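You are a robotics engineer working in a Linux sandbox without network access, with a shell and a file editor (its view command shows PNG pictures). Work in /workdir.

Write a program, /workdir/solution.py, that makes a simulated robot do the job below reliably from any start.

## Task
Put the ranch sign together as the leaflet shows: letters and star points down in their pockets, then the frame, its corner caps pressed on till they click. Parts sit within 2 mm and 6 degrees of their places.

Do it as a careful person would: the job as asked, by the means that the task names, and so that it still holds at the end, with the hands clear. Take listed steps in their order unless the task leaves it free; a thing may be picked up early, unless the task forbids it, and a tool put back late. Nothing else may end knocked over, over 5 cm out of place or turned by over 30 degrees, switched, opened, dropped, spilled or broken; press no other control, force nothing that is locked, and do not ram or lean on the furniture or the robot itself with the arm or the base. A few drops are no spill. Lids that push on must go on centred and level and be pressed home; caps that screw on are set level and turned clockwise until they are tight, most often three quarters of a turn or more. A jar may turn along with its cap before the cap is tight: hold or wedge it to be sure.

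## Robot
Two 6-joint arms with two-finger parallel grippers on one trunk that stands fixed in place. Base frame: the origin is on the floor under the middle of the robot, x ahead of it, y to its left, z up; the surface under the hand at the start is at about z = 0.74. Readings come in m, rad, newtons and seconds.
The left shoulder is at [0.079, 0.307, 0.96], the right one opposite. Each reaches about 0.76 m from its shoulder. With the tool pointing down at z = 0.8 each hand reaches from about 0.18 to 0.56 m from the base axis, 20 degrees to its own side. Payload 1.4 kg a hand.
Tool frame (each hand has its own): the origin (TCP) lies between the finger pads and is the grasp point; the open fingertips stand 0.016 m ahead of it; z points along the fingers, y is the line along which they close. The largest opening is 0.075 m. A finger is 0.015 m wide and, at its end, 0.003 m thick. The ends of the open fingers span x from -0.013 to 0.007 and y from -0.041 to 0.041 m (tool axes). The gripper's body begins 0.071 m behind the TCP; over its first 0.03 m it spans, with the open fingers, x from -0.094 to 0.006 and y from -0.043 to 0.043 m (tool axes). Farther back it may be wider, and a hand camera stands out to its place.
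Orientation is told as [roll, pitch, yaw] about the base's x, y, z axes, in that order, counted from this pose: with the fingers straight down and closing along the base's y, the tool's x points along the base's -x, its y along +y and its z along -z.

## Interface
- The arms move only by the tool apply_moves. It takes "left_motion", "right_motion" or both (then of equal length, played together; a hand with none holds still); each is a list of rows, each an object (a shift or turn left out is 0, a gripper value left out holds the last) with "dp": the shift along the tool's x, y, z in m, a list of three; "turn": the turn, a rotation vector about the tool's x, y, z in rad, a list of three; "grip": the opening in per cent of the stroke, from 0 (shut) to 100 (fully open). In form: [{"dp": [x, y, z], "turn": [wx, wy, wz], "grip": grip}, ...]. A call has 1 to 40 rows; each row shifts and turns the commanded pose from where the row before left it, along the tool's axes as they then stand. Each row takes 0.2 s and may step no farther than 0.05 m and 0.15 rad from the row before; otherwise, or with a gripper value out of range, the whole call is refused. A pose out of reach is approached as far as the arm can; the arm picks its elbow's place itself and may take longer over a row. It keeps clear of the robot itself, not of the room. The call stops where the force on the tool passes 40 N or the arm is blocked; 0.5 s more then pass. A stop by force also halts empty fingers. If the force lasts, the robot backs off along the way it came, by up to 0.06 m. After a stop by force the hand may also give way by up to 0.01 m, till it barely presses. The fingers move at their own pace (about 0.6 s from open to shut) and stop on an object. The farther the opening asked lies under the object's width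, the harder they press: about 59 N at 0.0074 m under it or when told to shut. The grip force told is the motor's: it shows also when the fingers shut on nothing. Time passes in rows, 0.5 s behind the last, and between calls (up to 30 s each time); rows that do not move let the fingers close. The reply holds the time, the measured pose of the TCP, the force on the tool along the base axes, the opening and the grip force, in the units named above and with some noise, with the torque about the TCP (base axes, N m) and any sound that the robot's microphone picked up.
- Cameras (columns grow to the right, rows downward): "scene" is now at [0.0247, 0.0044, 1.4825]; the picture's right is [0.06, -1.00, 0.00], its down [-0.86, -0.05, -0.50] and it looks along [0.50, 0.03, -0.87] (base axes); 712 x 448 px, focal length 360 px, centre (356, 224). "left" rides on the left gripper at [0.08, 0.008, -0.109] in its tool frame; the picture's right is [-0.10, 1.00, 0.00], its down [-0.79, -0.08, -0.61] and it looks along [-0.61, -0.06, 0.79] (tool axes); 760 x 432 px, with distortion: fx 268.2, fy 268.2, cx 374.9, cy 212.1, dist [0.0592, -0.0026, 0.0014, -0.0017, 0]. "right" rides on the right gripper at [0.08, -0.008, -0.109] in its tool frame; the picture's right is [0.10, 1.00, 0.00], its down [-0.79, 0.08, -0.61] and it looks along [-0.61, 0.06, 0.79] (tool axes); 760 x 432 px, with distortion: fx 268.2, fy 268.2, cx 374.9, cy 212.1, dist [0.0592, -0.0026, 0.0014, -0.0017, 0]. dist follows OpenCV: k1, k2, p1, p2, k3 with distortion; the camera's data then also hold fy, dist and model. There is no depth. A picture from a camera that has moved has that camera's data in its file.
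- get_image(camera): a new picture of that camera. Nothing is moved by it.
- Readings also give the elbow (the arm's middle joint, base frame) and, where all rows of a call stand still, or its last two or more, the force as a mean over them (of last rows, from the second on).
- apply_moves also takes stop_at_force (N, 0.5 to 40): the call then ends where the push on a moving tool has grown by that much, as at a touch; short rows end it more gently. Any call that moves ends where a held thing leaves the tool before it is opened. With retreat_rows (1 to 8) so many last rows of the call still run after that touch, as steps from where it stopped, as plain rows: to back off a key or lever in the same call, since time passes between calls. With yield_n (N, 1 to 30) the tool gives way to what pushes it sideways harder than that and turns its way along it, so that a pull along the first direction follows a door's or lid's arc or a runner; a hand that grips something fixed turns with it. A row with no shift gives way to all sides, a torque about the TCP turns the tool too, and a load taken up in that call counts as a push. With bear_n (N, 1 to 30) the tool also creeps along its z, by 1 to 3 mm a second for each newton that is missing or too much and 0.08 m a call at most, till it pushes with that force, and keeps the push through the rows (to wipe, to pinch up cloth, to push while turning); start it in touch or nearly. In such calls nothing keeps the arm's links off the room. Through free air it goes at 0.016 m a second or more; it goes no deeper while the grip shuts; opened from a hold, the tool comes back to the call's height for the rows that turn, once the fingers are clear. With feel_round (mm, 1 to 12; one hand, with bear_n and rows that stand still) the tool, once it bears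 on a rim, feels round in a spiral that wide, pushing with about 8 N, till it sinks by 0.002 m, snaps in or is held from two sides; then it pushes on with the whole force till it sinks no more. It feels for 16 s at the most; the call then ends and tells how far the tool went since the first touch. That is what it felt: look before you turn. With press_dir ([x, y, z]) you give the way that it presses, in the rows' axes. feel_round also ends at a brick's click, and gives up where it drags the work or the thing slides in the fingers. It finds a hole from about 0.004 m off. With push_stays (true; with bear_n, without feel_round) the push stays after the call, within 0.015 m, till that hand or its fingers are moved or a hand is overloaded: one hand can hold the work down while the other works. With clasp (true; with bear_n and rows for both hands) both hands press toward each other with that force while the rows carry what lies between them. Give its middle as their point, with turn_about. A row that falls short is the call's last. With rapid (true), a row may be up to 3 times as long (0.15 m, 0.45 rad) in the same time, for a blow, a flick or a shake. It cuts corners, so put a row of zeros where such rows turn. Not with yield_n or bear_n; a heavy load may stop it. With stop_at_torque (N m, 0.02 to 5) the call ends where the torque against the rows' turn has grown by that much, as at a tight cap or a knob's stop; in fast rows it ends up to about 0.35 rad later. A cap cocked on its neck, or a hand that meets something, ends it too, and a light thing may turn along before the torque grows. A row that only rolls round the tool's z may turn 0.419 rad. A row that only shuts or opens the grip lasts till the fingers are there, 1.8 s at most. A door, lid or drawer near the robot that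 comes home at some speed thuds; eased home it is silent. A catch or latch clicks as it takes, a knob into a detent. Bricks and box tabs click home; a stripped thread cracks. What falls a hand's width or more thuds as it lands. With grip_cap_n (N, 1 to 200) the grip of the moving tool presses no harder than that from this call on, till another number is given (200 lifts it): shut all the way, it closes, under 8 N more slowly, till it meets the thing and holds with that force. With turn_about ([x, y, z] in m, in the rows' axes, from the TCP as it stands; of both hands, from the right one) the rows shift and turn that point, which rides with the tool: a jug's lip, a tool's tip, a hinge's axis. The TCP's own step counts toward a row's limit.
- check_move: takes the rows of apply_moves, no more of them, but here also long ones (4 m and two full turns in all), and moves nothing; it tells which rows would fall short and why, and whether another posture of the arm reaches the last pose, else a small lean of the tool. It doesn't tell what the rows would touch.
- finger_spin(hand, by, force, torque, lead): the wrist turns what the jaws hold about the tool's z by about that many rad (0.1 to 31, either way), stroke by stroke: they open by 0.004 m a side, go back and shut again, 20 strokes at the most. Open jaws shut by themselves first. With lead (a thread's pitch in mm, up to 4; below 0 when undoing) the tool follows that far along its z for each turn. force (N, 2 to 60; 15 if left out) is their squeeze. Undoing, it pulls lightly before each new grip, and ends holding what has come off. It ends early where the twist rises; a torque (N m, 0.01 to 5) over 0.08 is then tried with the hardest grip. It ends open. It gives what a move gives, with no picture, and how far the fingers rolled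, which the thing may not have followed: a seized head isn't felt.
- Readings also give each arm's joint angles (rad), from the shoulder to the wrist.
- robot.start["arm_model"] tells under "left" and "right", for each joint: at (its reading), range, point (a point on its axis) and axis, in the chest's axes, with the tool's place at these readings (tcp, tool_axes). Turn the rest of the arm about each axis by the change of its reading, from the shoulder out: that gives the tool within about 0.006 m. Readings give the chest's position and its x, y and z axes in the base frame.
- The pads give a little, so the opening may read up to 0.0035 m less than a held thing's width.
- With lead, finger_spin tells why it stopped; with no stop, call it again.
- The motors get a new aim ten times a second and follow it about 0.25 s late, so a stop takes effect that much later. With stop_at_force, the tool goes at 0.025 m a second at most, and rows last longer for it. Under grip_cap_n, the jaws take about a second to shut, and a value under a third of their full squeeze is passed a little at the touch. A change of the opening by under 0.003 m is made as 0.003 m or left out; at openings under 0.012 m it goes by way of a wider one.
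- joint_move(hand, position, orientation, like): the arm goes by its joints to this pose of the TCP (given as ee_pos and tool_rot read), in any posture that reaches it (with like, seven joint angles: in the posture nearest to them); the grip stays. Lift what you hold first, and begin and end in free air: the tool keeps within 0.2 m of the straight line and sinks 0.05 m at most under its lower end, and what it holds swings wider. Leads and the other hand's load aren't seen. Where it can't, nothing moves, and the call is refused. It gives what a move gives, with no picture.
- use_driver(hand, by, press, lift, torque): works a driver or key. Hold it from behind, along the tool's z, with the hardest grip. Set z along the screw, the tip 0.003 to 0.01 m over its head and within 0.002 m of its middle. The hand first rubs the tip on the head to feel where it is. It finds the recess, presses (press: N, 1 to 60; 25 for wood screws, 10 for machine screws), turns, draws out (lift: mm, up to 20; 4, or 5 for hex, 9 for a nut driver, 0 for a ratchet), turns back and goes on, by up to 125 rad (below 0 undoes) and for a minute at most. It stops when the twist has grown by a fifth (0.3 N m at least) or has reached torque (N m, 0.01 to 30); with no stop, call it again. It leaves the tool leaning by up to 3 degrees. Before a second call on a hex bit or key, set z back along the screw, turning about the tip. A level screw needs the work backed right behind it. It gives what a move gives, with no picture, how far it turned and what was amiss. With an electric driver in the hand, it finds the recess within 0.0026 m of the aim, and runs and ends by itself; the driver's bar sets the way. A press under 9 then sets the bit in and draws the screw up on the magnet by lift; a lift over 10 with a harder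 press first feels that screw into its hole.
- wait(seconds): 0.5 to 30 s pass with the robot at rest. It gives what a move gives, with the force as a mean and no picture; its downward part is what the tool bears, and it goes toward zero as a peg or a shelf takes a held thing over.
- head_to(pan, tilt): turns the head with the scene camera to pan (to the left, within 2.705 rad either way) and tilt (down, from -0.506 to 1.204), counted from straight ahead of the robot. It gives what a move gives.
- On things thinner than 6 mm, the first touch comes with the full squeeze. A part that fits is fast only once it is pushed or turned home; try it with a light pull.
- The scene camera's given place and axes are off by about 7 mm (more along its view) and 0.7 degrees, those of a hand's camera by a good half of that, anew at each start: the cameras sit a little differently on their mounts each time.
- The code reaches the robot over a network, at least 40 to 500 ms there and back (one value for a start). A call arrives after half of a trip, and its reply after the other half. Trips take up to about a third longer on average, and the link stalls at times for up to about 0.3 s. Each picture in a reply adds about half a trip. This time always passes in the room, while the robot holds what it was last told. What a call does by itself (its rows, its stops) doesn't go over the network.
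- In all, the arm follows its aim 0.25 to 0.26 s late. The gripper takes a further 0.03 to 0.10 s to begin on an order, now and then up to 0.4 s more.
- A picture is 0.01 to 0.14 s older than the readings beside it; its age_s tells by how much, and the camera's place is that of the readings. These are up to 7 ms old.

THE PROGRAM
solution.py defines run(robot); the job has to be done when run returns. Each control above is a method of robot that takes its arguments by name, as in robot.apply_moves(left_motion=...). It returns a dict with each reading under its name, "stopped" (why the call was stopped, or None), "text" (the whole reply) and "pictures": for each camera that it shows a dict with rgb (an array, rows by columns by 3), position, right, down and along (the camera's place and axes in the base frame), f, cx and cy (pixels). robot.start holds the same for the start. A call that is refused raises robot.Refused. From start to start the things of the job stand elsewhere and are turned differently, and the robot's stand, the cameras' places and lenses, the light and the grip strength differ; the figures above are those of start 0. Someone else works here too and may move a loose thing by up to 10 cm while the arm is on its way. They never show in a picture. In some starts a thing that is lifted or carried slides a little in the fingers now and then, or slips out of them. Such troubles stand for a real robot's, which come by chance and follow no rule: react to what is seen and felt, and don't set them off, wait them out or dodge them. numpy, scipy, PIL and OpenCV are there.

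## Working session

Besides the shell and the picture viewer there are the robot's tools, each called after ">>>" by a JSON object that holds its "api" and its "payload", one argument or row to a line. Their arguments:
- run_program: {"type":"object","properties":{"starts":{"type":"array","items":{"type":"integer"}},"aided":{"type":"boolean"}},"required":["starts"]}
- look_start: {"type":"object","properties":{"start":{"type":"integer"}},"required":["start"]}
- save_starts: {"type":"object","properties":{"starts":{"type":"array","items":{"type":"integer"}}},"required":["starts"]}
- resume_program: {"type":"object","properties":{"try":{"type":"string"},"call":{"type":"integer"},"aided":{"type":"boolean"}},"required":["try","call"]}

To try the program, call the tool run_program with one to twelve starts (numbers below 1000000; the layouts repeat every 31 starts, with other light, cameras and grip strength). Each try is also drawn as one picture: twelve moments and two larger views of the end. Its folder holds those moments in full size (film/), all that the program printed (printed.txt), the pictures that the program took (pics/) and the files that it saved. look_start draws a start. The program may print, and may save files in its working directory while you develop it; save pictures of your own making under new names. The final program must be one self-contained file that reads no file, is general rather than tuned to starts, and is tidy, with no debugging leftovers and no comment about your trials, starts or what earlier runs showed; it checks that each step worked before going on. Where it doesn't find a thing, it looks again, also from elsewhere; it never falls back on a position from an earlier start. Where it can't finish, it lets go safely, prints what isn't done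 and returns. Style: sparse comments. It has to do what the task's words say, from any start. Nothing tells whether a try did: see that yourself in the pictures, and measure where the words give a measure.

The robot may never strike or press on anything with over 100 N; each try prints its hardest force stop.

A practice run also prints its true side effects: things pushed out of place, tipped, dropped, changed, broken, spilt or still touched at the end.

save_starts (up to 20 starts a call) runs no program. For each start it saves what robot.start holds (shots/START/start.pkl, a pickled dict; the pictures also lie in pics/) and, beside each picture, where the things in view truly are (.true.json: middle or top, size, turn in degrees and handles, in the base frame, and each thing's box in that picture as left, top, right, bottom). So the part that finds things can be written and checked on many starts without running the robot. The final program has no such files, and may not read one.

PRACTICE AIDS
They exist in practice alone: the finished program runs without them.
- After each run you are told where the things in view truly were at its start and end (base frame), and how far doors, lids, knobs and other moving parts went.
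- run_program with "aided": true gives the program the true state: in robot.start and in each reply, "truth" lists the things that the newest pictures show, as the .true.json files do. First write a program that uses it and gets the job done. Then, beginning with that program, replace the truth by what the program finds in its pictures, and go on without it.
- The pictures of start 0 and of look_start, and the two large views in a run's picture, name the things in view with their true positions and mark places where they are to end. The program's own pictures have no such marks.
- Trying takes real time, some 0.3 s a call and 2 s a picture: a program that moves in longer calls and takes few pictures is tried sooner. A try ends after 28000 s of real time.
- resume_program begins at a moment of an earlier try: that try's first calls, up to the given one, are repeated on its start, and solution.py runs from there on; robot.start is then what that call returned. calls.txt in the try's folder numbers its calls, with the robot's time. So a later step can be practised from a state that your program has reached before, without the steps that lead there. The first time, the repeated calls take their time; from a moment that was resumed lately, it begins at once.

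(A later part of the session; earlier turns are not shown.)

```bash
cd /workdir; cat src/d_view.py src/f_bench.py
```

```text
# ---------------------------------------------------------------- pictures

FINE = 4
HALF = 3
NEAR = 0.012
VIVID = np.float32(2 * np.eye(3) - 1 / 3)


def clip_near(P):
    out = []
    for a, b in zip(P, np.roll(P, -1, 0)):
        if a[2] >= NEAR:
            out.append(a)
        if (a[2] >= NEAR) != (b[2] >= NEAR):
            out.append(a + (b - a) * (NEAR - a[2]) / (b[2] - a[2]))
    return np.array(out)


class Fit:
    """A fitted pose, with its covariance, the share of its edges that were seen, and their number.

    Its merit, for choosing among fits, also weighs each edge point by how much it alone pins the pose down.
    """

    def __init__(self, T, cov=None, share=0.0, count=0, merit=0.0):
        self.T, self.cov, self.share, self.count, self.merit = T, cov, share, count, merit


class View:
    """A picture in which shapes are fitted by their edges. Poses are in the camera's frame."""

    def __init__(self, pic):
        self.rgb = np.asarray(pic["rgb"], np.float32)
        self.soft = cv2.GaussianBlur(self.rgb, (0, 0), 0.6) @ VIVID
        self.h, self.w = self.rgb.shape[:2]
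        self.f, self.c = pic["f"], np.array([pic["cx"], pic["cy"]])
        self.dist = np.array(pic.get("dist", np.zeros(5)), float)
        self.told = tidy(pose(np.array([pic["right"], pic["down"], pic["along"]]).T, pic["position"]))
        self.even = self.read(np.stack(np.meshgrid(np.arange(self.w), np.arange(self.h)), -1), self.rgb)

    def project(self, X):
        return X[..., :2] / np.maximum(X[..., 2:], 1e-4) * self.f + self.c

    def distort(self, uv):
        x, y = np.moveaxis((uv - self.c) / self.f, -1, 0)
        k1, k2, p1, p2, k3 = self.dist
        r = np.minimum(x * x + y * y, 9)
        g = 1 + r * (k1 + r * (k2 + r * k3))
        return np.stack([x * g + 2 * p1 * x * y + p2 * (r + 2 * x * x),
                         y * g + p1 * (r + 2 * y * y) + 2 * p2 * x * y], -1) * self.f + self.c

    def read(self, uv, image=None):
        raw = self.distort(uv).astype(np.float32)
        return cv2.remap(self.soft if image is None else image, raw, None, cv2.INTER_CUBIC,
                         borderMode=cv2.BORDER_REPLICATE)

    def inside(self, uv, edge=2):
        raw = self.distort(uv)
        return ((raw >= edge) & (raw <= (self.w - 1 - edge, self.h - 1 - edge))).all(-1)

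    def paint(self, items):
        """Face numbers, FINE times finer than the picture; later items cover earlier ones."""
        ids = np.zeros((self.h * FINE, self.w * FINE), np.uint16)
        firsts, colours, first = [], [np.array([[140.0, 135, 128]])], 1
        for shape, T in items:
            X, eye = apply(T, shape.V), inv(T)[:3, 3]
            uv = self.project(X)
            fine = np.round(((uv + 0.5) * FINE - 0.5).clip(-1e5, 1e5) * 16).astype(np.int32)
            away = shape.centres - eye
            front = (away * shape.normals).sum(1) < 0
            for f in np.lexsort((-(away ** 2).sum(1), shape.layers)):
                if not front[f]:
                    continue
                loops = []
                for loop in shape.faces[f][0]:
                    if X[loop, 2].min() >= NEAR:
                        loops.append(fine[loop])
                    elif X[loop, 2].max() > NEAR:
                        cut = self.project(clip_near(X[loop]))
                        loops.append(np.round(((cut + 0.5) * FINE - 0.5) * 16).astype(np.int32))
                if loops:
                    cv2.fillPoly(ids, loops, int(first + f), cv2.LINE_8, 4)
            firsts.append(first)
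            colours.append(shape.colours)
            first += len(shape.faces)
        return ids, firsts + [first], np.vstack(colours)

    def tint(self, ids, colours, uv, trust):
        """The faces' colours as this picture shows them round the points uv."""
        small, near = ids[FINE // 2::FINE, FINE // 2::FINE], np.zeros((self.h, self.w), np.uint8)
        near[uv[:, 1].astype(int).clip(0, self.h - 1), uv[:, 0].astype(int).clip(0, self.w - 1)] = 1
        cross = cv2.getStructuringElement(cv2.MORPH_CROSS, (3, 3))
        pure = (cv2.erode(small, cross) == cv2.dilate(small, cross)) & (cv2.dilate(near, np.ones((15, 15))) > 0)
        k, seen = small[pure], self.even[pure]
        n = np.bincount(k, minlength=len(colours))[:, None]
        total = np.stack([np.bincount(k, seen[:, c], len(colours)) for c in range(3)], 1)
        colours = colours + trust * (total - n * colours) / (n + 12)
        if n[0] > 50:
            colours[0] = np.median(seen[k == 0], 0)
        return colours

    def edge_points(self, shape, T, gap):
        eye = inv(T)[:3, 3]
        front = ((shape.centres - eye) * shape.normals).sum(1) < 0
        a, b, f, g = shape.edges.T
        live = np.flatnonzero(np.where(shape.soft, front[f] != front[g], front[f] | front[g]))
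        A, B = shape.V[a[live]], shape.V[b[live]]
        depth = np.maximum(apply(T, (A + B) / 2)[:, 2], 0.1)
        n = np.maximum(np.linalg.norm(B - A, axis=1) * self.f / depth / gap, 1).astype(int)
        e = np.repeat(np.arange(len(live)), n)
        s = (np.arange(n.sum()) - np.repeat(np.cumsum(n) - n, n) + 0.5) / n[e]
        return live[e], A[e] + (B - A)[e] * s[:, None], (B - A)[e]

    def measure(self, items, moving, reach, gap, trust):
        """Slides the painted profile of each edge point across the picture and scores each shift."""
        ids, firsts, colours = self.paint(items)
        rows = []
        for k in moving:
            shape, T = items[k]
            edge, P, along = self.edge_points(shape, T, gap)
            rows.append(np.c_[apply(T, P), along @ T[:3, :3].T, shape.edges[edge, 2:] + firsts[k]])
        rows = np.vstack(rows)
        rows = rows[(rows[:, 2] > 0.03) & self.inside(self.project(rows[:, :3]), 5)]
        if len(rows) < 6:
            return None
        X = rows[:, :3]
        uv = self.project(X)
        colours = self.tint(ids, colours, uv, trust) @ VIVID
        t = self.project(X + 0.01 * rows[:, 3:6]) - uv
        t /= np.linalg.norm(t, axis=1, keepdims=True) + 1e-12
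        n = t[:, ::-1] * (1, -1)

        def grid(across):
            return (uv[:, None, None] + n[:, None, None] * across[:, None, None]
                    + t[:, None, None] * np.array([-1.0, 0, 1])[:, None])

        across = np.arange(-(HALF + 1) * 4, (HALF + 1) * 4 + 1) / 4
        fine = np.round((grid(across) + 0.5) * FINE - 0.5).astype(int)
        faces = ids[fine[..., 1].clip(0, self.h * FINE - 1), fine[..., 0].clip(0, self.w * FINE - 1)]
        middle = faces[:, np.abs(across) <= 0.5, 1]
        keep = ((middle == rows[:, 6:7]) | (middle == rows[:, 7:8])).any(1)
        model, m = colours[faces].mean(2), len(across) // 2
        model[:, m - 1], model[:, m + 1] = model[:, m - 2], model[:, m + 2]
        model[:, m] = (model[:, m - 2] + model[:, m + 2]) / 2
        model = 4 * gaussian_filter1d(model, 4 * 0.95, axis=1, order=1, mode="nearest")[:, 4:-4:2]
        taper = np.cos(np.linspace(-1.2, 1.2, model.shape[1]))[:, None] ** 2
        power = (model ** 2 * taper).sum((1, 2))
        keep &= power > 40
        if keep.sum() < 6:
            return None
        X, uv, n, t, model, power = (v[keep] for v in (X, uv, n, t, model, power))
        spots = grid(np.arange(-(reach + HALF) * 2 - 1, (reach + HALF) * 2 + 2) / 2)
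        seen = self.read(spots.reshape(len(X), -1, 2)).reshape(len(X), -1, 3, 3).mean(2)
        seen = np.lib.stride_tricks.sliding_window_view(seen[:, 2:] - seen[:, :-2], model.shape[1], axis=1)
        dot = np.einsum("jdck,jkc->jd", seen, (model * taper).astype(np.float32))
        own = np.einsum("jdck,jdck,k->jd", seen, seen, taper[:, 0].astype(np.float32))
        score = dot / np.sqrt(power[:, None] * (own + 0.04 * power[:, None] + 25))
        return X, n, score.clip(0, 1) ** 2, dot / np.sqrt(power[:, None])

    def slopes(self, X, n, frame):
        """How far each edge point moves across its edge as the frame shifts and turns."""
        z = X[:, 2:]
        g = np.c_[n, -(n * X[:, :2]).sum(1, keepdims=True) / z] * self.f / z
        g = g @ frame[:3, :3]
        return np.c_[g, np.cross(apply(inv(frame), X), g)]

    @staticmethod
    def peaks(score, strength, expect, width):
        reach = (score.shape[1] - 1) / 4
        at = np.arange(score.shape[1]) / 2 - reach
        top = np.zeros(score.shape, bool)
        top[:, 1:-1] = (strength[:, 1:-1] >= strength[:, :-2]) & (strength[:, 1:-1] > strength[:, 2:])
        k = (top * score * np.exp(-0.5 * ((at - expect[:, None]) / width) ** 2)).argmax(1).clip(1, len(at) - 2)
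        j = np.arange(len(k))
        a, b, c = strength[j, k - 1], strength[j, k], strength[j, k + 1]
        off = at[k] + (0.25 * (a - c) / np.minimum(a - 2 * b + c, -1e-6)).clip(-0.5, 0.5)
        return off, score[j, k] * top[j, k], b

    def fit(self, items, moving, frame, sigma, reaches=(6, 3, 2), gap=4.0):
        """Moves the items numbered in moving, which ride on frame, onto their edges in the picture."""
        items, total, rng, frame = list(items), np.zeros(6), np.random.default_rng(0), tidy(frame)
        info = np.diag(1 / sigma ** 2) if sigma.ndim == 1 else np.linalg.inv(sigma)
        root, start, result = np.linalg.cholesky(np.linalg.inv(info)), frame, Fit(frame)
        for turn, reach in enumerate(reaches):
            found = self.measure(items, moving, reach, gap * (1 + (reach > 8)), 1 if turn and reach <= 3 else 0.3)
            if found is None:
                return Fit(frame)
            X, n, score, strength = found
            J, step = self.slopes(X, n, frame), np.zeros(6)
            if reach > 4:
                step = self.search(J, score, reach, root * (1 if turn == 0 else 0.4), rng)
            for width in (2.0, 1.2, 0.8, 0.6):
                off, quality, contrast = self.peaks(score, strength, J @ step, 1.5 * width)
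                miss = off - J @ step
                w = quality ** 2 / (0.16 + (4 / np.maximum(contrast, 1)) ** 2) / (1 + (miss / width) ** 2) ** 2 / 2
                H = J.T * w @ J + info
                step = np.linalg.solve(H, J.T * w @ off - info @ total)
            move = frame @ to_pose(step) @ inv(frame)
            frame = tidy(move @ frame)
            total = to_vec(inv(start) @ frame)
            for k in moving:
                items[k] = (items[k][0], move @ items[k][1])
            good = (quality > 0.45) & (np.abs(off - J @ step) < 0.8)
            sway = (J @ np.linalg.inv(J.T @ J + info) * J).sum(1)
            merit = (good.mean() + sway @ good / sway.sum()) / 2 * good.sum() / (good.sum() + 40)
            result = Fit(frame, np.linalg.inv(H), float(good.mean()), int(good.sum()), merit)
        return result

    @staticmethod
    def search(J, score, reach, root, rng):
        rows, best, size = np.arange(len(J))[:, None], np.zeros((6, 1)), 1.0
        back = np.linalg.inv(root)
        weight = np.sqrt((J @ np.linalg.inv(J.T @ J + back.T @ back) * J).sum(1))
        weight /= weight.sum() + 1e-12
        scale = min(1.0, 0.6 * reach / np.median(np.linalg.norm(J @ root, axis=1)))
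        for blur, count in ((reach / 5, 1500), (reach / 8, 600), (reach / 14, 400), (0.6, 300)):
            field = gaussian_filter1d(maximum_filter1d(score ** 2, 1 + 2 * int(blur), 1), 2 * max(blur, 0.6), 1)
            field = np.pad(field, ((0, 0), (1, 1)))
            tries = np.c_[best, best[:, rng.integers(best.shape[1], size=count)]
                          + scale * size * root @ rng.standard_normal((6, count))]
            k = np.round(2 * (J @ tries + reach) + 1).astype(int).clip(0, field.shape[1] - 1)
            value = weight @ field[rows, k] - 0.003 * ((back @ tries) ** 2).sum(0)
            best, size = tries[:, np.argsort(-value)[:8]], size * 0.45
        return best[:, 0]


# ---------------------------------------------------------------- what lies where


class Part:
    """A part is sure once a hand has seen or set it close by, and doubted while it may have tumbled."""

    def __init__(self, kind, T):
        self.kind, self.T, self.shown, self.place = kind, T, T, None
        self.sure, self.doubted = False, False

    @property
    def shape(self):
        return self.kind.shape if self.place is None else self.kind.sunk


def alike(a, b):
    return a.kind.whole is b.kind.whole and norm((a.T - b.T)[:2, 3]) < 0.015


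def twins(kind, T):
    """The poses in which the part looks the same."""
    return np.array([T @ pose(rz(a)) for a in np.arange(0, 2 * np.pi - 1e-6, kind.period or 10 * DEG)])


def outline_at(outline, T):
    return outline @ T[:2, :2].T + T[:2, 3]


class Block:
    """A convex obstacle with upright sides, under a level top and perhaps a slope (normal, offset)."""

    def __init__(self, corners, top, slope=None, give=0.0):
        P = self.corners = hull(np.array(corners, float))
        n = (np.roll(P, -1, 0) - P)[:, ::-1] * (1, -1)
        self.normals = n / np.linalg.norm(n, axis=1, keepdims=True)
        self.offsets, self.top, self.slope = (self.normals * P).sum(1) - give, top, slope

    def beside(self, X):
        return (X[..., :2] @ self.normals.T - self.offsets).max(-1)

    def gap(self, X):
        gap = np.maximum(self.beside(X), X[..., 2] - self.top)
        return gap if self.slope is None else np.maximum(gap, X @ self.slope[0] - self.slope[1])


def level(T, z=None):
    return flat(T[0, 3], T[1, 3], T[2, 3] if z is None else z, yaw_of(T))


class Bench:
    """The board and the parts, in a frame that the board defines and that is close to the base frame."""

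    def __init__(self, board):
        self.board, self.parts, self.others, self.leaflet, self.ruled_out = board, [], [], None, []

    def goal(self, kind, place):
        return self.board @ kind.places[place]

    def placed(self, kind):
        return {p.place: p for p in self.parts if p.kind is kind and p.place is not None}

    def loose(self, kinds=KINDS):
        return [p for p in self.parts if p.kind.whole in kinds and p.place is None]

    def open_places(self, kind):
        return [k for k in range(len(kind.places)) if k not in self.placed(kind)]

    def lacking(self, kinds):
        return [kind for kind in kinds for _ in self.open_places(kind)]

    def pinned(self, part):
        """For a rail that hangs on a pin, close to an open place: that place and the rail's pose in it."""
        holes = np.outer((-1, 1), (part.kind.outline[:, 0].max() - 0.011, 0, 0))
        for place in self.open_places(part.kind) if part.kind in RAILS else ():
            for T in twins(part.kind, self.goal(part.kind, place)):
                off = np.linalg.norm((apply(part.T, holes) - apply(T, holes))[:, :2], axis=1)
                if off.min() < 0.007 and off.max() < 0.016:
                    return place, T

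    def floor(self, xy):
        u, v = np.abs(apply(inv(self.board), (xy[0], xy[1], 0))[:2])
        tops = [p.T[2, 3] + p.kind.height for p in self.parts if p.place is not None and p.kind in RAILS
                and (np.abs(apply(inv(p.T), (xy[0], xy[1], 0))[:2]) < p.kind.outline.max(0)).all()]
        return max(tops + [FACE_Z if u < 0.160 and v < 0.114 else TABLE_Z])

    def blocks(self, without=None):
        B = self.board
        blocks = [Block(outline_at(box(179, 133) * MM, B), FACE_Z - 0.008),
                  Block(outline_at(box(160, 114) * MM, B), FACE_Z - 0.001),
                  Block(box(0.165, 0.43), 0.895),
                  Block(outline_at(box(0.1, 1) + (0.76, 0), B), 2.0)]
        blocks += [Block(outline_at(circle(4, x, y, 8) * MM, B), FACE_Z + PIN_TOP * MM) for x, y in PINS]
        blocks += [Block(outline_at(p.kind.outline, p.T), p.T[2, 3] + min(p.kind.height, 0.018),
                         give=0.002 * (p.place is not None)) for p in self.parts if p is not without]
        return blocks + self.others + [self.leaflet] * bool(self.leaflet)

    def scenery(self, camera, without=None):
        """Shapes in painting order as (shape, pose in the camera's frame, part); True stands for the board."""
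        eye, back = camera[:3, 3], inv(camera)
        rank = {SHORT: 1, LONG: 2, CAP: 4}
        rows = [(-1, 0, BOARD, self.board, True)]
        rows += [(0 if p.place is None else rank.get(p.kind, 0), -norm(p.T[:3, 3] - eye), p.shape, p.T, p)
                 for p in self.parts if p is not without]
        for x, y in PINS:
            foot = 16 if int(y < 0) in self.placed(LONG) else 8 if int(x < 0) in self.placed(SHORT) else 0
            rows.append((3, 0, PIN[foot], self.board @ shift(x * MM, y * MM), True))
        return [(shape, back @ T, owner) for _, _, shape, T, owner in sorted(rows, key=lambda r: r[:2])]


class Sight:
    """A picture of a hand's camera, with all that is expected in it."""

    def __init__(self, bench, arm):
        self.bench, self.arm, self.body = bench, arm, arm.body
        self.view = arm.picture()
        self.hand = [gripper_shape(outlines, arm.sign, arm.width) for outlines in (FINGERS, PALM)]
        keep_sight(self)  #DEV

    def expected(self, camera):
        arm, hand = self.arm, inv(self.body.mount())
        rows = self.bench.scenery(camera, arm.held) + [(self.hand[0], hand, arm)]
        if arm.held:
            rows.append((arm.held.shape, hand @ arm.grasp, arm.held))
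        return [r for r in rows + [(self.hand[1], hand, arm)]
                if r[2] is arm or self.view.inside(self.view.project(apply(r[1], r[0].V)), -150).any()]

    def fit(self, owners, frame, cov, reaches, gap=2.0, camera=None):
        rows = self.expected(self.body.camera() if camera is None else camera)
        moving = [k for k, r in enumerate(rows) if any(r[2] is o for o in owners)]
        if not moving:
            return Fit(frame)
        return self.view.fit([r[:2] for r in rows], moving, frame, cov, reaches, gap)

    def own_hand(self):
        """Learns where the lens sits from the gripper's outline."""
        body, hand = self.body, inv(self.body.mount())
        fit = self.view.fit([(shape, hand) for shape in self.hand], [0, 1], np.eye(4),
                            spread(2.5, 2.5, 4, 0.3, 0.3, 0.3), (24, 10, 3, 2))
        if fit.share > 0.5:
            seen = body.mount()
            noise = fit.cov + np.diag(spread(0.2, 0.2, 0.4, 0.06, 0.06, 0.06) ** 2)
            body.learn(lambda z: inv(body.mount(z)) @ seen, fit.T, noise)
        return fit.share > 0.5

    def board(self, tries=2):
        """Finds the board and learns from it where the arm is."""
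        body, board = self.body, self.bench.board

        def seen(z):
            return inv(body.camera(z)) @ board

        cov = 2 * body.doubt(seen) + np.diag(spread(0.5, 0.5, 0.5, 0.1, 0.1, 0.1) ** 2)
        root, rng, best = np.linalg.cholesky(cov), np.random.default_rng(1), Fit(None)
        owners = [True] + [p for p in self.bench.parts if p.place is not None]
        unsure = np.sqrt(np.trace(cov[:3, :3])) > 0.008
        for k in range(tries):
            frame = seen(body.z) @ to_pose(0.6 * (k > 0) * root @ rng.standard_normal(6))
            reaches = (40, 20, 8, 3, 2) if unsure else (20, 8, 3, 2) if k else (8, 3, 2)
            fit = self.fit(owners, frame, cov * (1 + 3 * (k > 0)), reaches, 4.0, board @ inv(frame))
            if fit.share > best.share and fit.count > 80:
                best = fit
            if best.share > 0.55:
                break
        before = body.hand(body.q)  #DEV
        found = best.share > 0.42 or best.share > 0.33 and best.count > 450
        if found:
            body.learn(seen, best.T, 2 * best.cov)
        note('b%.2f/%d' % (best.share, best.count), *(('d%.1f' % (1e3 * norm((body.hand(body.q) - before)[:3, 3])),) if best.count else ()), end=' ')  #DEV
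        return found

    def lying(self, part):
        """Finds the marked part, and learns where it lies."""
        body = self.body

        def seen(z):
            return inv(body.camera(z)) @ body.marked(z)

        frame, fits = seen(body.z), []
        cov = 2 * body.doubt(seen) + np.diag(spread(0.7, 0.7, 0.7, 0.3, 0.3, 0.5 * bool(part.kind.period) + 0.01) ** 2)
        loose = 2 * np.sqrt(cov[:2, :2].trace() / 2 + cov[5, 5] * part.kind.radius ** 2 / 4)
        reach = int(np.clip(loose * self.view.f / max(frame[2, 3], 0.1), 8, 36))
        for k in (0, -1, 1, -2, 2) if part.kind in RAILS else (0,):
            slide = shift(k * np.sqrt(cov[0, 0]))
            part.T = body.marked() @ slide
            fits.append(self.fit([part], frame @ slide, cov, (reach, 8, 3, 2)[int(reach < 12):]))
        fit, part.T = max(fits, key=lambda fit: fit.merit), body.marked()
        if fit.share > 0.4:
            ray = inv(frame)[:3, 3]
            noise = 2 * fit.cov + np.diag(spread(0.3, 0.3, 0.3, 2, 2, 0.5) ** 2)
            noise[:3, :3] += np.outer(ray, ray) * 0.025 ** 2
            body.learn(seen, fit.T, noise)
        note('p%.2f/%d' % (fit.share, fit.count), mmdeg(inv(part.T) @ body.marked())[[0, 1, 5]], end=' ')  #DEV
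        part.T = body.marked()
        return fit.share > 0.4

    def recognise(self, part):
        """Tries each way that the part may lie or lean, and takes on the one that shows best."""
        camera, whole, floor = self.body.camera(), part.kind.whole, self.bench.floor(part.T[:2, 3])
        step, turn = (np.pi, 2) if whole in RAILS else (30 * DEG, 12)

        def attempt(kind, T, lift, tilt):
            part.kind, part.T = kind, T
            sigma = spread(5, 5, lift, tilt, tilt / (1 + 3 * (whole in RAILS)), turn if kind.period else 0.01)
            fit = self.fit([part], inv(camera) @ T, sigma, (20, 8, 3, 2))
            return fit.share * fit.count / (fit.count + 15), kind, camera @ fit.T

        start = level(part.T, floor)
        tries = [attempt(kind, start @ pose(rz(yaw)), 2, 1.5) for kind in [whole] + TUMBLED if kind.whole is whole
                 for yaw in np.arange(0, kind.period or 1e-6, step)]
        tries.sort(key=lambda row: -row[0])
        score, kind, T = tries[0]
        T = level(T, floor)
        note('r', [(round(s, 2), ([whole] + TUMBLED).index(k)) for s, k, _ in tries[:4]], end=' ')  #DEV
        if score < 0.66:
            leaning = max((attempt(k, shift(z=up) @ U, 5, 12) for _, k, U in tries[:4] for up in (0, 0.008)), key=lambda row: row[0])
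            note('lean %.2f' % leaning[0], round(tilt_of(leaning[2]) / DEG), end=' ')  #DEV
            if leaning[0] > score + 0.08:
                score, kind, T = leaning
        part.kind, part.T = kind, T
        return score > 0.42

    def in_hand(self):
        """Finds the held part between the pads, where it was taken or where it has slid to."""
        arm, mount = self.arm, self.body.mount()

        def attempt(slide, turn, sigma, *reaches):
            arm.grasp = pose(ry(turn * DEG), slide * np.cross((0, 1, 0), arm.taken[:3, 2])) @ arm.taken
            return self.fit([arm.held], inv(mount) @ arm.grasp, carried(sigma, arm.grasp), (*reaches, 8, 3, 2))

        fit = attempt(0, 0, spread(1.5, 0.5, 1.5, 0.7, 2, 1))
        note('h%.2f' % fit.share, end='')  #DEV
        if fit.count and fit.share < 0.7:
            others = [attempt(0, turn, spread(5, 1, 5, 2, 8, 3), 24) for turn in (-12, 0, 12)]
            others += [attempt(slide * MM, 0, spread(4, 0.5, 1.5, 0.7, 2, 1), 16) for slide in (-12, -5, 5, 12)]
            other = max(others, key=lambda other: other.merit)
            note('|%.2f' % other.share, end='')  #DEV
            if other.merit > fit.merit + 0.08 and other.share > 0.3:
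                fit = other
                note(' SLID', mmdeg(mount @ fit.T @ inv(arm.taken)), end=' ')  #DEV
                arm.taken = mount @ fit.T
        note('', mmdeg(mount @ fit.T @ inv(arm.taken)), end=' ')  #DEV
        arm.grasp = mount @ fit.T if fit.share > 0.25 else arm.taken

    def rise(self, part):
        """How far the part's highest corner stands above its place, and the pose in which it shows."""
        kind, camera = part.kind, self.body.camera()
        frame, half = inv(camera) @ part.T, np.abs(kind.outline).max(0)
        sigma = np.r_[0.0004, 0.0004, 0.003, np.minimum(0.003 / half[::-1], 0.07), 0.0004 / kind.radius]
        fit = self.fit([part], frame, sigma, (8, 3, 2))
        rise = apply(inv(frame) @ fit.T, np.insert(kind.outline, 2, 0, 1))[:, 2].max()
        note('s%.2f/%d rise %.1f' % (fit.share, fit.count, rise * 1e3), end=' ')  #DEV
        return (rise, camera @ fit.T) if fit.share > (0.35 if kind in RAILS else 0.52) else (np.inf, part.T)
```

```bash
cd /workdir; cat src/h_plan.py
```

```text
# ---------------------------------------------------------------- grasps

PAD = np.array([(6.3, 15.5), (-4.5, 15.5), (-17.5, 1.6), (-52, -41), (6.3, -41)])
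LEANS = (-30, -15, 0, 10, 20, 28, 35, 41, 46)
RISE, WITHDRAWAL = 0.045, 0.036


def hand_points():
    """Points on the hand (tool axes), and the way each goes as the jaws open."""
    points = []
    for z in (15.5, 12, 8, 4, 0, -6, -16, -30, -45, -60):
        back = np.interp(-z, -PAD[1:4, 1], PAD[1:4, 0])
        thick = np.interp(-z, (-15.5, 12, 54), (2.8, 7.4, 25))
        points += [(x, way * thick, z, way) for x in np.linspace(back, 6.3, 6 if z > -10 else 4) for way in (-1, 1)]
        points += [(x, 0, z, way) for x in (back, 6.3) for way in (-1, 1)]
    points += [(x, y, z, 0) for x in (-94, -45, 6) for y in (-50, 0, 50) for z in (-68, -120)]
    points += [(x, y, z, 0) for x in (66, 98) for y in (-24, 0, 24) for z in (-102, -130)]
    points += [(35, y, -125, 0) for y in (-15, 15)] + [(x, y, -185, 0) for x, y in circle(48, -44, 0, 6)]
    points = np.array(points, float)
    return points[:, :3] * MM, np.outer(points[:, 3], (0, 0.5, 0))


HAND_POINTS, HAND_OPENS = hand_points()
BULK = np.array([(x, way * y, -125) for x, y in ((98, 24), (6, 50), (-94, 50)) for way in (-1, 1)]) * MM


class Grasp:
    """A way to hold a part: the tool's pose in the part's frame, from figures in mm and degrees."""

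    def __init__(self, x, y, heading, width, cost, tip, top, lean):
        self.lean, self.width, self.cost = lean * DEG, width * MM, cost + (lean / (45 if lean > 0 else 30)) ** 2
        ahead, _, up = apply(tool((0, 0, 0), 0, self.lean), np.insert(PAD, 1, 0, 1)).T
        low = up.min()
        cut = [ahead[k - 1] + (ahead[k] - ahead[k - 1]) * (h - up[k - 1]) / (up[k] - up[k - 1])
               for h in [low + 0.55 * (top - tip)] for k in range(len(up)) if (up[k] > h) != (up[k - 1] > h)]
        self.pinch = np.array([x, y, (tip + top) / 2]) * MM
        self.T = flat(x * MM, y * MM, tip * MM, heading * DEG) @ tool((-np.mean(cut) * MM, 0, -low * MM), 0, self.lean)

    def squeezed(self, seen):
        """The part's pose in the tool's frame once the pads have centred it and turned it square."""
        ideal = inv(self.T)
        point, turn = apply(seen, self.pinch), to_vec(seen @ self.T)[4]
        point[1] = apply(ideal, self.pinch)[1]
        return pose(ry(turn) @ ideal[:3, :3], point) @ shift(*-self.pinch)


def grasp_table(pinches, tip, top, turns=(0, 180)):
    return [Grasp(x, y, heading + turn, width, cost, tip - 2.5 * (lean > 38), top, lean)
            for x, y, heading, width, cost in pinches for turn in turns for lean in LEANS]


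UPRIGHTS = [(0, 0, 90, 40, 0), (14.5, 0, 0, 52, 0.6), (-14.5, 0, 0, 52, 0.6)]
GRASPS = {kind: grasp_table(pinches, 7.5, 18) for kind, pinches in zip(LETTER_KINDS, (
    [(-1, 10, 90, 38, 0.2), (-14.5, 0, 0, 52, 0.6)],
    [(-s * 1.9, -19.8, 90 + s * 15.1, 40.5, 0.3) for s in (-1, 1)],
    UPRIGHTS, [(0, 13, 90, 40, 0.4), (0, -13, 90, 40, 0.4), (0, 0, 0, 52, 0)], UPRIGHTS))}
GRASPS[STAR] = grasp_table([(-s * 1.35, -4, 90 + s * 17.4, 20.8, 0) for s in (-1, 1)], 8, 17.5)
GRASPS[SHORT] = grasp_table([(-65, 0, 0, 22, 0), (-40, 0, 0, 22, 0.5)], 5.5, 16, [0])
GRASPS[LONG] = grasp_table([(-110, 0, 0, 22, 0), (-85, 0, 0, 22, 0.5)], 5.5, 16, [0])
GRASPS[CAP] = grasp_table([(0, 0, 0, 19.8, 0)], 5.5, 12, [0])
GRASPS.update({lie: grasp_table([(0, lie.pinch, 90, np.ptp(lie.outline[:, 0]) / MM, 0)], 9.5, 17) for lie in TUMBLED})


def rolled(lie):
    """A tumbled part's pose when it is held past its balance, with its edge or the finger under it just down."""
    R = ry(-62 * DEG)
    return pose(R, (0.012, 0, -(np.vstack([lie.shape.V, (lie.outline[:, 0].min() - 0.004, 0, 0.009)]) @ R[2]).min()))


class Entry:
    """A way into a pocket: tilted, one corner first, which then slides against its walls (mm and degrees).

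    The part rises from that corner steeply in the direction across, and gently in the direction along.
    """

    def __init__(self, corner, across, along, steep=10, off=3.5):
        self.point, self.across, self.along = (np.array([*v, 0.0]) for v in (np.array(corner) * MM, across, along))
        slope = (steep * self.across + 4 * self.along) * DEG
        self.tilt, self.off = np.array([slope[1], -slope[0], 0]), off * MM
        self.hover, self.cost = self.pose(1, 1, 14, 1), 0
        self.stations = np.array([self.pose(1, 1, -1, 1), np.eye(4)])

    def pose(self, across, along, height, tilt, yaw=0.0):
        """The part's pose in its place's frame; height is the corner's, above the board's face."""
        spot = self.point + self.off * (across * self.across + along * self.along) + (0, 0, (POCKET + height) * MM)
        return to_pose(np.r_[spot, tilt * self.tilt + (0, 0, yaw * DEG)]) @ shift(*-self.point)


class Threading:
    """A way onto a pin, for the hole whose mouth is at this point of the part (mm and degrees).

    The part comes down pitched, so that the pin's edge dips into the hole and stops it as it slides on.
    """

    def __init__(self, x, z, top, pitch, bank=0):
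        self.point, self.top, self.pitch, self.bank = np.array([x, 0, z]) * MM, top * MM, pitch * DEG, bank * DEG
        self.depth, self.way = top - z if abs(bank) <= 5 else 5, np.sign(pitch)
        self.hover, self.cost = self.pose(-3.5, 0, 10, 1), abs(bank) / 4 + (abs(bank) > 5)
        self.stations = np.array([self.pose(0, 0, 0, 1), self.pose(0, 0, -self.depth, 0)])

    def pose(self, x, y, height, tilt, yaw=0.0):
        """The part's pose in its place's frame; height is the mouth's, above the pin's top."""
        spot = (self.point[0] + self.way * x * MM, y * MM, self.top + height * MM)
        return pose(rz(yaw) @ ry(-tilt * self.pitch) @ rx(self.bank), spot) @ shift(*-self.point)


def corner_entries(x, y, signs=((-1, -1), (-1, 1), (1, -1), (1, 1))):
    return [Entry((a * x, b * y), (-a, 0), (0, -b)) for a, b in signs]


BANKS = (0, 3, -3, 5, -5, 9, -9, 13, -13, 17, -17)
ENTRIES = dict(zip(LETTER_KINDS, (
    corner_entries(20, 26, [(-1, -1), (-1, 1)]) + corner_entries(18, 19, [(1, 1)]),
    [Entry((a * x, -26 * b), (-0.966 * a, -0.26), (-0.26 * a * b, 0.966 * b))
     for a in (-1, 1) for x, b in ((21, 1), (7, -1))],
    corner_entries(20, 26, [(-1, -1), (1, 1)]), corner_entries(20, 18), corner_entries(20, 26))))
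ENTRIES[STAR] = [Entry((0, -23.25), (0, 1), (0, 0), 12, 7)]
ENTRIES[SHORT] = [Threading(-103, 0, PIN_TOP, 8, bank) for bank in BANKS]
ENTRIES[LONG] = [Threading(-149, 8, PIN_TOP, 8, bank) for bank in BANKS]
ENTRIES[CAP] = [Threading(0, 0, PIN_TOP - 16, pitch) for pitch in (13, -13)]


# ---------------------------------------------------------------- routes

def room(blocks, T, opening):
    """The hand's clearance at each of these tool poses; what isn't a fingertip is held to a wider berth."""
    X = (HAND_POINTS + HAND_OPENS * np.reshape(opening, (-1, 1, 1))) @ T[:, :3, :3].transpose(0, 2, 1)
    X = X + T[:, None, :3, 3]
    gap, low, high = X[..., 2] - TABLE_Z + 0.002, X.min(1) - 0.02, X.max(1) + 0.02
    for block in blocks:
        near = ((low < (*block.corners.max(0), block.top)) & (high > (*block.corners.min(0), 0))).all(1)
        gap[near] = np.minimum(gap[near], block.gap(X[near]))
    return (gap - 0.004 * (HAND_POINTS[:, 2] < -0.02)).min(1)


def crowding(gap):
    return np.where(gap < -0.001, np.inf, 2 * np.maximum(1 - gap / 0.004, 0) ** 2)


def strain(arm, T, spare=0.007):
    """What it costs the arm to work at these tool poses; infinite where it can't."""
    behind = (T[..., 0, :3] @ BULK.T).min(-1) + T[..., 0, 3]
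    cost = np.maximum((0.21 - behind) / 0.018, 0) ** 2
    for lift in (0, 0.03):
        q, slack = arm.body.rough(shift(z=lift) @ T)
        margin = np.minimum(q - JOINT_LOW, JOINT_HIGH - q).min(-1)
        stretch = np.maximum(1 - slack / 0.04, 0) ** 2 + 5 * np.maximum(1 - slack / 0.02, 0) ** 2
        cost = cost + np.where((slack < spare) | (margin < 0.05), np.inf, stretch + np.maximum(1 - margin / 0.25, 0) ** 2)
    return 0.75 * cost


def rim_of(kind):
    P = hull(kind.outline)
    return np.vstack([np.linspace(a, b, 2 + int(norm(b - a) / 0.012)) for a, b in zip(P, np.roll(P, 1, 0))])


class Move:
    """One carry of a part: to its place, by one of the entries, or (with no place) to a spot on the way."""

    def __init__(self, part, arm, grasp, start, skew, end, place=None, entries=()):
        self.part, self.arm, self.grasp, self.start, self.skew = part, arm, grasp, start, skew
        self.end, self.place, self.entries = end, place, entries


class Planner:
    """Weighs all ways to bring a part to a place, directly or set down between for another grasp."""

    RELAY, YAWS = 1.5, 18

    def __init__(self, bench, arms, part, sour):
        self.bench, self.part, self.kind, self.blocks = bench, part, part.kind, bench.blocks(part)
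        self.holds = [(arm, grasp) for arm in arms for grasp in GRASPS[part.kind]]
        self.arms, self.tools = arms, np.array([grasp.T for _, grasp in self.holds])
        self.widths = np.array([grasp.width for _, grasp in self.holds])
        self.own = np.array([grasp.cost + sour[arm, grasp] for arm, grasp in self.holds])
        self.starts = list(product(twins(part.kind, part.T), self.skews()))
        poses = np.array([T @ skew for T, skew in self.starts])
        self.taking = np.minimum(self.costs(poses, 0.008), self.costs(poses, 0.004) + 3)
        self.taking += [8 * (tilt_of(skew) > 0) + 20 * tilt_of(skew) for _, skew in self.starts]
        if part.kind not in TUMBLED:
            self.ends = [(place, T) for place in bench.open_places(part.kind)
                         for T in twins(part.kind, bench.goal(part.kind, place))]
            self.entering = self.entry_costs()
            self.placing = self.entering.min((1, 2))

    def skews(self):
        """A far rail may be taken with the hand rolled about it; on a pin it follows the pads only a little."""
        angles = (0,) if self.kind not in RAILS else (0, 4, -4) if self.bench.pinned(self.part) else BANKS
        return [shift(z=0.011) @ pose(rx(angle * DEG)) @ shift(z=-0.011) for angle in angles]

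    def costs(self, poses, spare=None):
        """The cost of each hold with the part at each pose; with spare, also of the room round the open hand."""
        T = poses.reshape(-1, 4, 4) @ self.tools[:, None]
        cost = np.vstack([strain(arm, half) for arm, half in zip(self.arms, np.split(T, len(self.arms)))])
        if spare is not None:
            h, k = np.nonzero(np.isfinite(cost))
            cost[h, k] += crowding(room(self.blocks, T[h, k], self.widths[h] + spare))
        return cost.reshape(-1, *poses.shape[:-2])

    def entry_costs(self):
        entries, placed = ENTRIES[self.kind], self.bench.placed(self.kind)
        poses = np.array([[T @ entry.stations for entry in entries] for _, T in self.ends])
        cost = np.maximum(self.costs(poses[:, :, 0], 0), self.costs(poses[:, :, 1], 0.003))
        cost += np.array([entry.cost for entry in entries])
        cost += np.array([(grasp.lean / (32 * DEG)) ** 2 for _, grasp in self.holds])[:, None, None]
        if self.kind is STAR and placed:
            cost += np.array([2.0 * all((place + k) % 5 not in placed for k in (-1, 1)) for place, _ in self.ends])[:, None]
        return cost

    def spots(self):
        """Poses on bare table or board, and how unhandy each is."""
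        B, cell = self.bench.board, 0.002
        free = np.zeros((500, 700), np.uint8)

        def cells(X):
            return np.round(outline_at(X, inv(B)) / cell + (350, 250)).astype(np.int32)

        def paint(corners, value):
            cv2.fillConvexPoly(free, cells(corners), value)

        for outline, value in ((TABLE, 1), (box(0.179, 0.133), 0), (box(0.160, 0.114), 1)):
            paint(outline_at(outline, B), value)
        for kind in LETTER_KINDS + [STAR]:
            for T in kind.places:
                paint(hull(outline_at(kind.outline, B @ T)), 0)
        for block in self.blocks[2:]:
            paint(block.corners, 0)
        paint(box(0.21, 1), 0)
        free = cv2.distanceTransform(free, cv2.DIST_L2, 3) * cell
        grid = np.mgrid[-380:381:40, -180:141:40].reshape(2, -1).T * MM
        middles = [xy for xy in outline_at(grid, B) if free[tuple(cells(xy)[::-1])] > 0.025]
        turns = np.array([pose(rz(yaw_of(B) + 2 * np.pi * k / self.YAWS)) for k in range(self.YAWS)])
        poses = np.array([shift(*xy, self.bench.floor(xy)) @ turns for xy in middles])
        at = cells(rim_of(self.kind) @ poses[..., :2, :2].swapaxes(-1, -2) + poses[..., None, :2, 3])
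        gap = free[at[..., 1].clip(0, 499), at[..., 0].clip(0, 699)].min(-1)
        away = np.linalg.norm(poses[..., :2, 3] - B[:2, 3], axis=-1)
        murky = (self.kind.whole is CAP) & (poses[..., 2, 3] > TABLE_Z)
        return poses, np.where(gap < 0.012, np.inf, 2 * np.maximum(1 - gap / 0.028, 0) ** 2 + 2 * away + 3 * murky)

    def refuge(self, first, attitude=np.eye(4)):
        """The best hold, given a first cost for each, and the pose to let the part go in with it; or None."""
        poses, unhandy = self.spots()
        far = np.min([np.linalg.norm((poses[..., :3, 3] - arm.body.shoulder)[..., :2], axis=-1) for arm in self.arms], 0)
        poses = poses @ attitude
        cost = self.costs(poses) + unhandy + 30 * np.maximum(np.abs(far - 0.38) - 0.06, 0) + first[:, None, None]
        order = np.argsort(cost, None)[:np.isfinite(cost).sum()]
        for k in range(0, min(len(order), 6000), 300):
            h, spot, yaw = np.unravel_index(order[k:k + 300], cost.shape)
            T = poses[spot, yaw] @ self.tools[h]
            clear = T.copy()
            clear[:, :2, 3] += WITHDRAWAL * poses[spot, yaw][:, :2, 2]
            gaps = np.minimum(*(room(self.blocks, U, self.widths[h] + 0.008) for U in (T, clear)))
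            total = cost[h, spot, yaw] + crowding(gaps)
            if np.isfinite(total.min()):
                return h[total.argmin()], poses[spot, yaw][total.argmin()]

    def relay(self):
        """The cheapest start of a route by way of one or two spots: (cost, hold, spot's pose)."""
        poses, unhandy = self.spots()
        cost = self.costs(poses) + unhandy / 2
        checked, copies = np.zeros(cost.shape, bool), round(2 * np.pi / self.kind.period) if self.kind.period else self.YAWS
        first = self.own + self.taking.min(1) + self.RELAY

        def onward(rest):
            best = (cost + (self.own + rest)[:, None, None]).min(0)
            return np.tile(best.reshape(len(poses), copies, -1).min(1), copies)

        for _ in range(30):
            twice = (cost + onward(self.placing)).min((1, 2)) + 2 * self.RELAY
            total = cost + onward(np.minimum(self.placing, twice)) + first[:, None, None]
            h, spot, yaw = np.unravel_index(total.argmin(), total.shape)
            if checked[h, spot, yaw] or not np.isfinite(total[h, spot, yaw]):
                break
            hs, yaws = np.nonzero(np.isfinite(cost[:, spot]))
            cost[hs, spot, yaws] += crowding(room(self.blocks, poses[spot, yaws] @ self.tools[hs], self.widths[hs] + 0.008))
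            checked[:, spot] = True
        return total[h, spot, yaw] if checked[h, spot, yaw] else np.inf, h, poses[spot, yaw]

    def move(self, hold, *end):
        return Move(self.part, *self.holds[hold], *self.starts[self.taking[hold].argmin()], *end)

    def best(self):
        self.total = 0  #DEV
        if self.kind in TUMBLED:
            way = self.refuge(self.own + self.taking.min(1), rolled(self.kind))
            return way and self.move(*way)
        if not np.isfinite(self.taking.min() + self.placing.min()):
            return None
        direct = self.own + self.taking.min(1) + self.placing
        h = direct.argmin()
        self.total = direct[h]  #DEV
        if direct[h] > (self.own + self.taking.min(1)).min() + (self.own + self.placing).min() + self.RELAY + 0.3:
            cost, hold, spot = self.relay()
            if cost < direct[h]:
                self.total = cost  #DEV
                return self.move(hold, spot)
        if not np.isfinite(direct[h]):
            return None
        k = self.entering[h].min(1).argmin()
        costs = self.entering[h, k]
        entries = [ENTRIES[self.kind][e] for e in np.argsort(costs) if costs[e] < costs.min() + 0.6]
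        place, end = self.ends[k]
        return self.move(h, end, place, entries)


def hidden(blocks, arm, T, point):
    """Whether something tall stands between the hand's camera and a point."""
    X = np.linspace((T @ arm.body.lens)[:3, 3], point, 16)
    return any(block.gap(X).min() < 0.004 for block in blocks if block.top > CEILING)


class Drag:
    """A stroke that draws a part along, with the back of a shut fingertip laid over its far edge."""

    WEDGE = 9.4 * DEG

    def __init__(self, part, arm, heading, length, lean, side, beyond):
        self.part, self.arm, self.out, self.stroke = part, arm, rz(heading)[:, 0], shift(*-length * rz(heading)[:, 0])
        kind, slope = part.kind, np.tan(np.pi / 2 - lean - self.WEDGE)
        ridges = np.linspace(*kind.shape.V[kind.shape.edges[:, :2].T], 17).reshape(-1, 3)
        ahead, aside, up = ((ridges - kind.hub) @ part.T[:3, :3].T @ rz(heading)).T
        k = np.argmax(up + slope * ahead - 0.08 * np.abs(aside))
        self.touch, self.point = ridges[k], np.array([-1.4, 2.8 * side, 15.5]) * MM
        self.hand = tool(beyond * (self.out - (0, 0, slope)), heading + side * np.pi / 2, 0, -side * lean) @ shift(*-self.point)
        bearing = self.touch - np.outer((0.4, 0.5, 0.6, 0.75), up[k] * self.out @ part.T[:3, :3])
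        tips = (Block(kind.outline, 0).beside(bearing) > 0).sum()
        self.cost = (lean / (35 * DEG)) ** 2 + (aside[k] / 0.008) ** 2 + 2 * tips + 600 * (0.006 - beyond)

    @property
    def start(self):
        return shift(*apply(self.part.T, self.touch)) @ self.hand


def best_drag(bench, arms, part):
    """The stroke that best brings a part within reach and into the open, or None."""
    blocks, ways, middle = bench.blocks(part), [], part.T[:3, 3]
    rim, table = np.insert(rim_of(part.kind), 2, 0.002, 1), Block(outline_at(TABLE, bench.board), 0)
    for heading, length in product(np.arange(0, 360, 10) * DEG, (0.05, 0.028)):
        path = np.array([shift(*-s * rz(heading)[:, 0]) for s in np.linspace(0, length, 5)])
        X = np.array([apply(T @ part.T, rim) for T in path])
        gaps = np.min([block.gap(X).min(1) for block in blocks if block.top > middle[2]], 0)
        if gaps.min() < min(gaps[0], 0.002) - MM or table.beside(X[-1]).max() > -0.01:
            continue
        if len({bench.floor(apply(T, middle)) for T in path}) > 1:
            continue
        for arm in arms:
            way = (middle - arm.body.shoulder)[:2]
            if way @ rz(heading)[:2, 0] < norm(way) - max(2 * (0.78 - norm(way)), 0.1):
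                continue
            far = norm((apply(path[-1], middle) - arm.body.shoulder)[:2])
            cost = 3 * max(1 - gaps[-1] / 0.025, 0) ** 2 + 100 * max(far - 0.5, 0) + 20 * (0.05 - length)
            for lean, side, beyond in product(np.array([30, 40, 47, 52, 56, 60, 63, 66]) * DEG, (-1, 1), (0.006, 0.0035)):
                drag = Drag(part, arm, heading, length, lean, side, beyond)
                effort = strain(arm, path @ drag.start, 0.001).max()
                if np.isfinite(effort):
                    ways.append((cost + effort + drag.cost + crowding(room(blocks, path @ drag.start, 0).min())
                                 + 2 * hidden(blocks, arm, drag.start, middle), drag))
    cost, drag = min(ways, key=lambda way: way[0], default=(np.inf, None))
    return drag if np.isfinite(cost) else None


def best_press(bench, arms, part):
    """An arm and a way to set its shut fingertips on a rail's higher end, or None."""
    x, blocks, ways = np.sign(part.T[2, 0]) * (part.kind.radius / MM - 40), bench.blocks(part), []
    for arm, heading, lean in product(arms, range(0, 360, 30), (0, 10, 20, 30, 40)):
        press = Grasp(x, 0, heading, 0, 0, 16, 17, lean)
        T = part.T @ press.T
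        ways.append((press.cost + strain(arm, T) + crowding(room(blocks, T[None], 0)[0]), arm, press))
    cost, *way = min(ways, key=lambda way: way[0])
    return way if np.isfinite(cost) else None


def viewpoint(bench, arms, busy, point, used=()):
    """An arm and a tool pose from which its camera looks aslant at a point, not from the sides used before."""
    ways, blocks = [], bench.blocks()
    for arm, turn, lean, back in product(arms, (0, 0.8, -0.8), (0, 20, 35, 45, 55), (0.075, 0.125)):
        way = point - arm.body.shoulder
        T = tool(point, np.arctan2(way[1], way[0]) + turn, lean * DEG) @ shift(0.02, 0, -back)
        cost = strain(arm, T) + crowding(room(blocks, T[None], STROKE)[0] - 0.01) + 4 * hidden(blocks, arm, T, point)
        cost += abs(turn) + abs(lean - 20) / 30 + 25 * back + 3 * (arm is not busy)
        ways.append((cost + 4 * any(norm(to_vec(inv(T) @ U)[3:]) < 0.6 for U in used), arm, T))
    cost, arm, T = min(ways, key=lambda way: way[0])
    if not np.isfinite(cost):
        raise Trouble("no hand gets a view of the part")
    return arm, T
```

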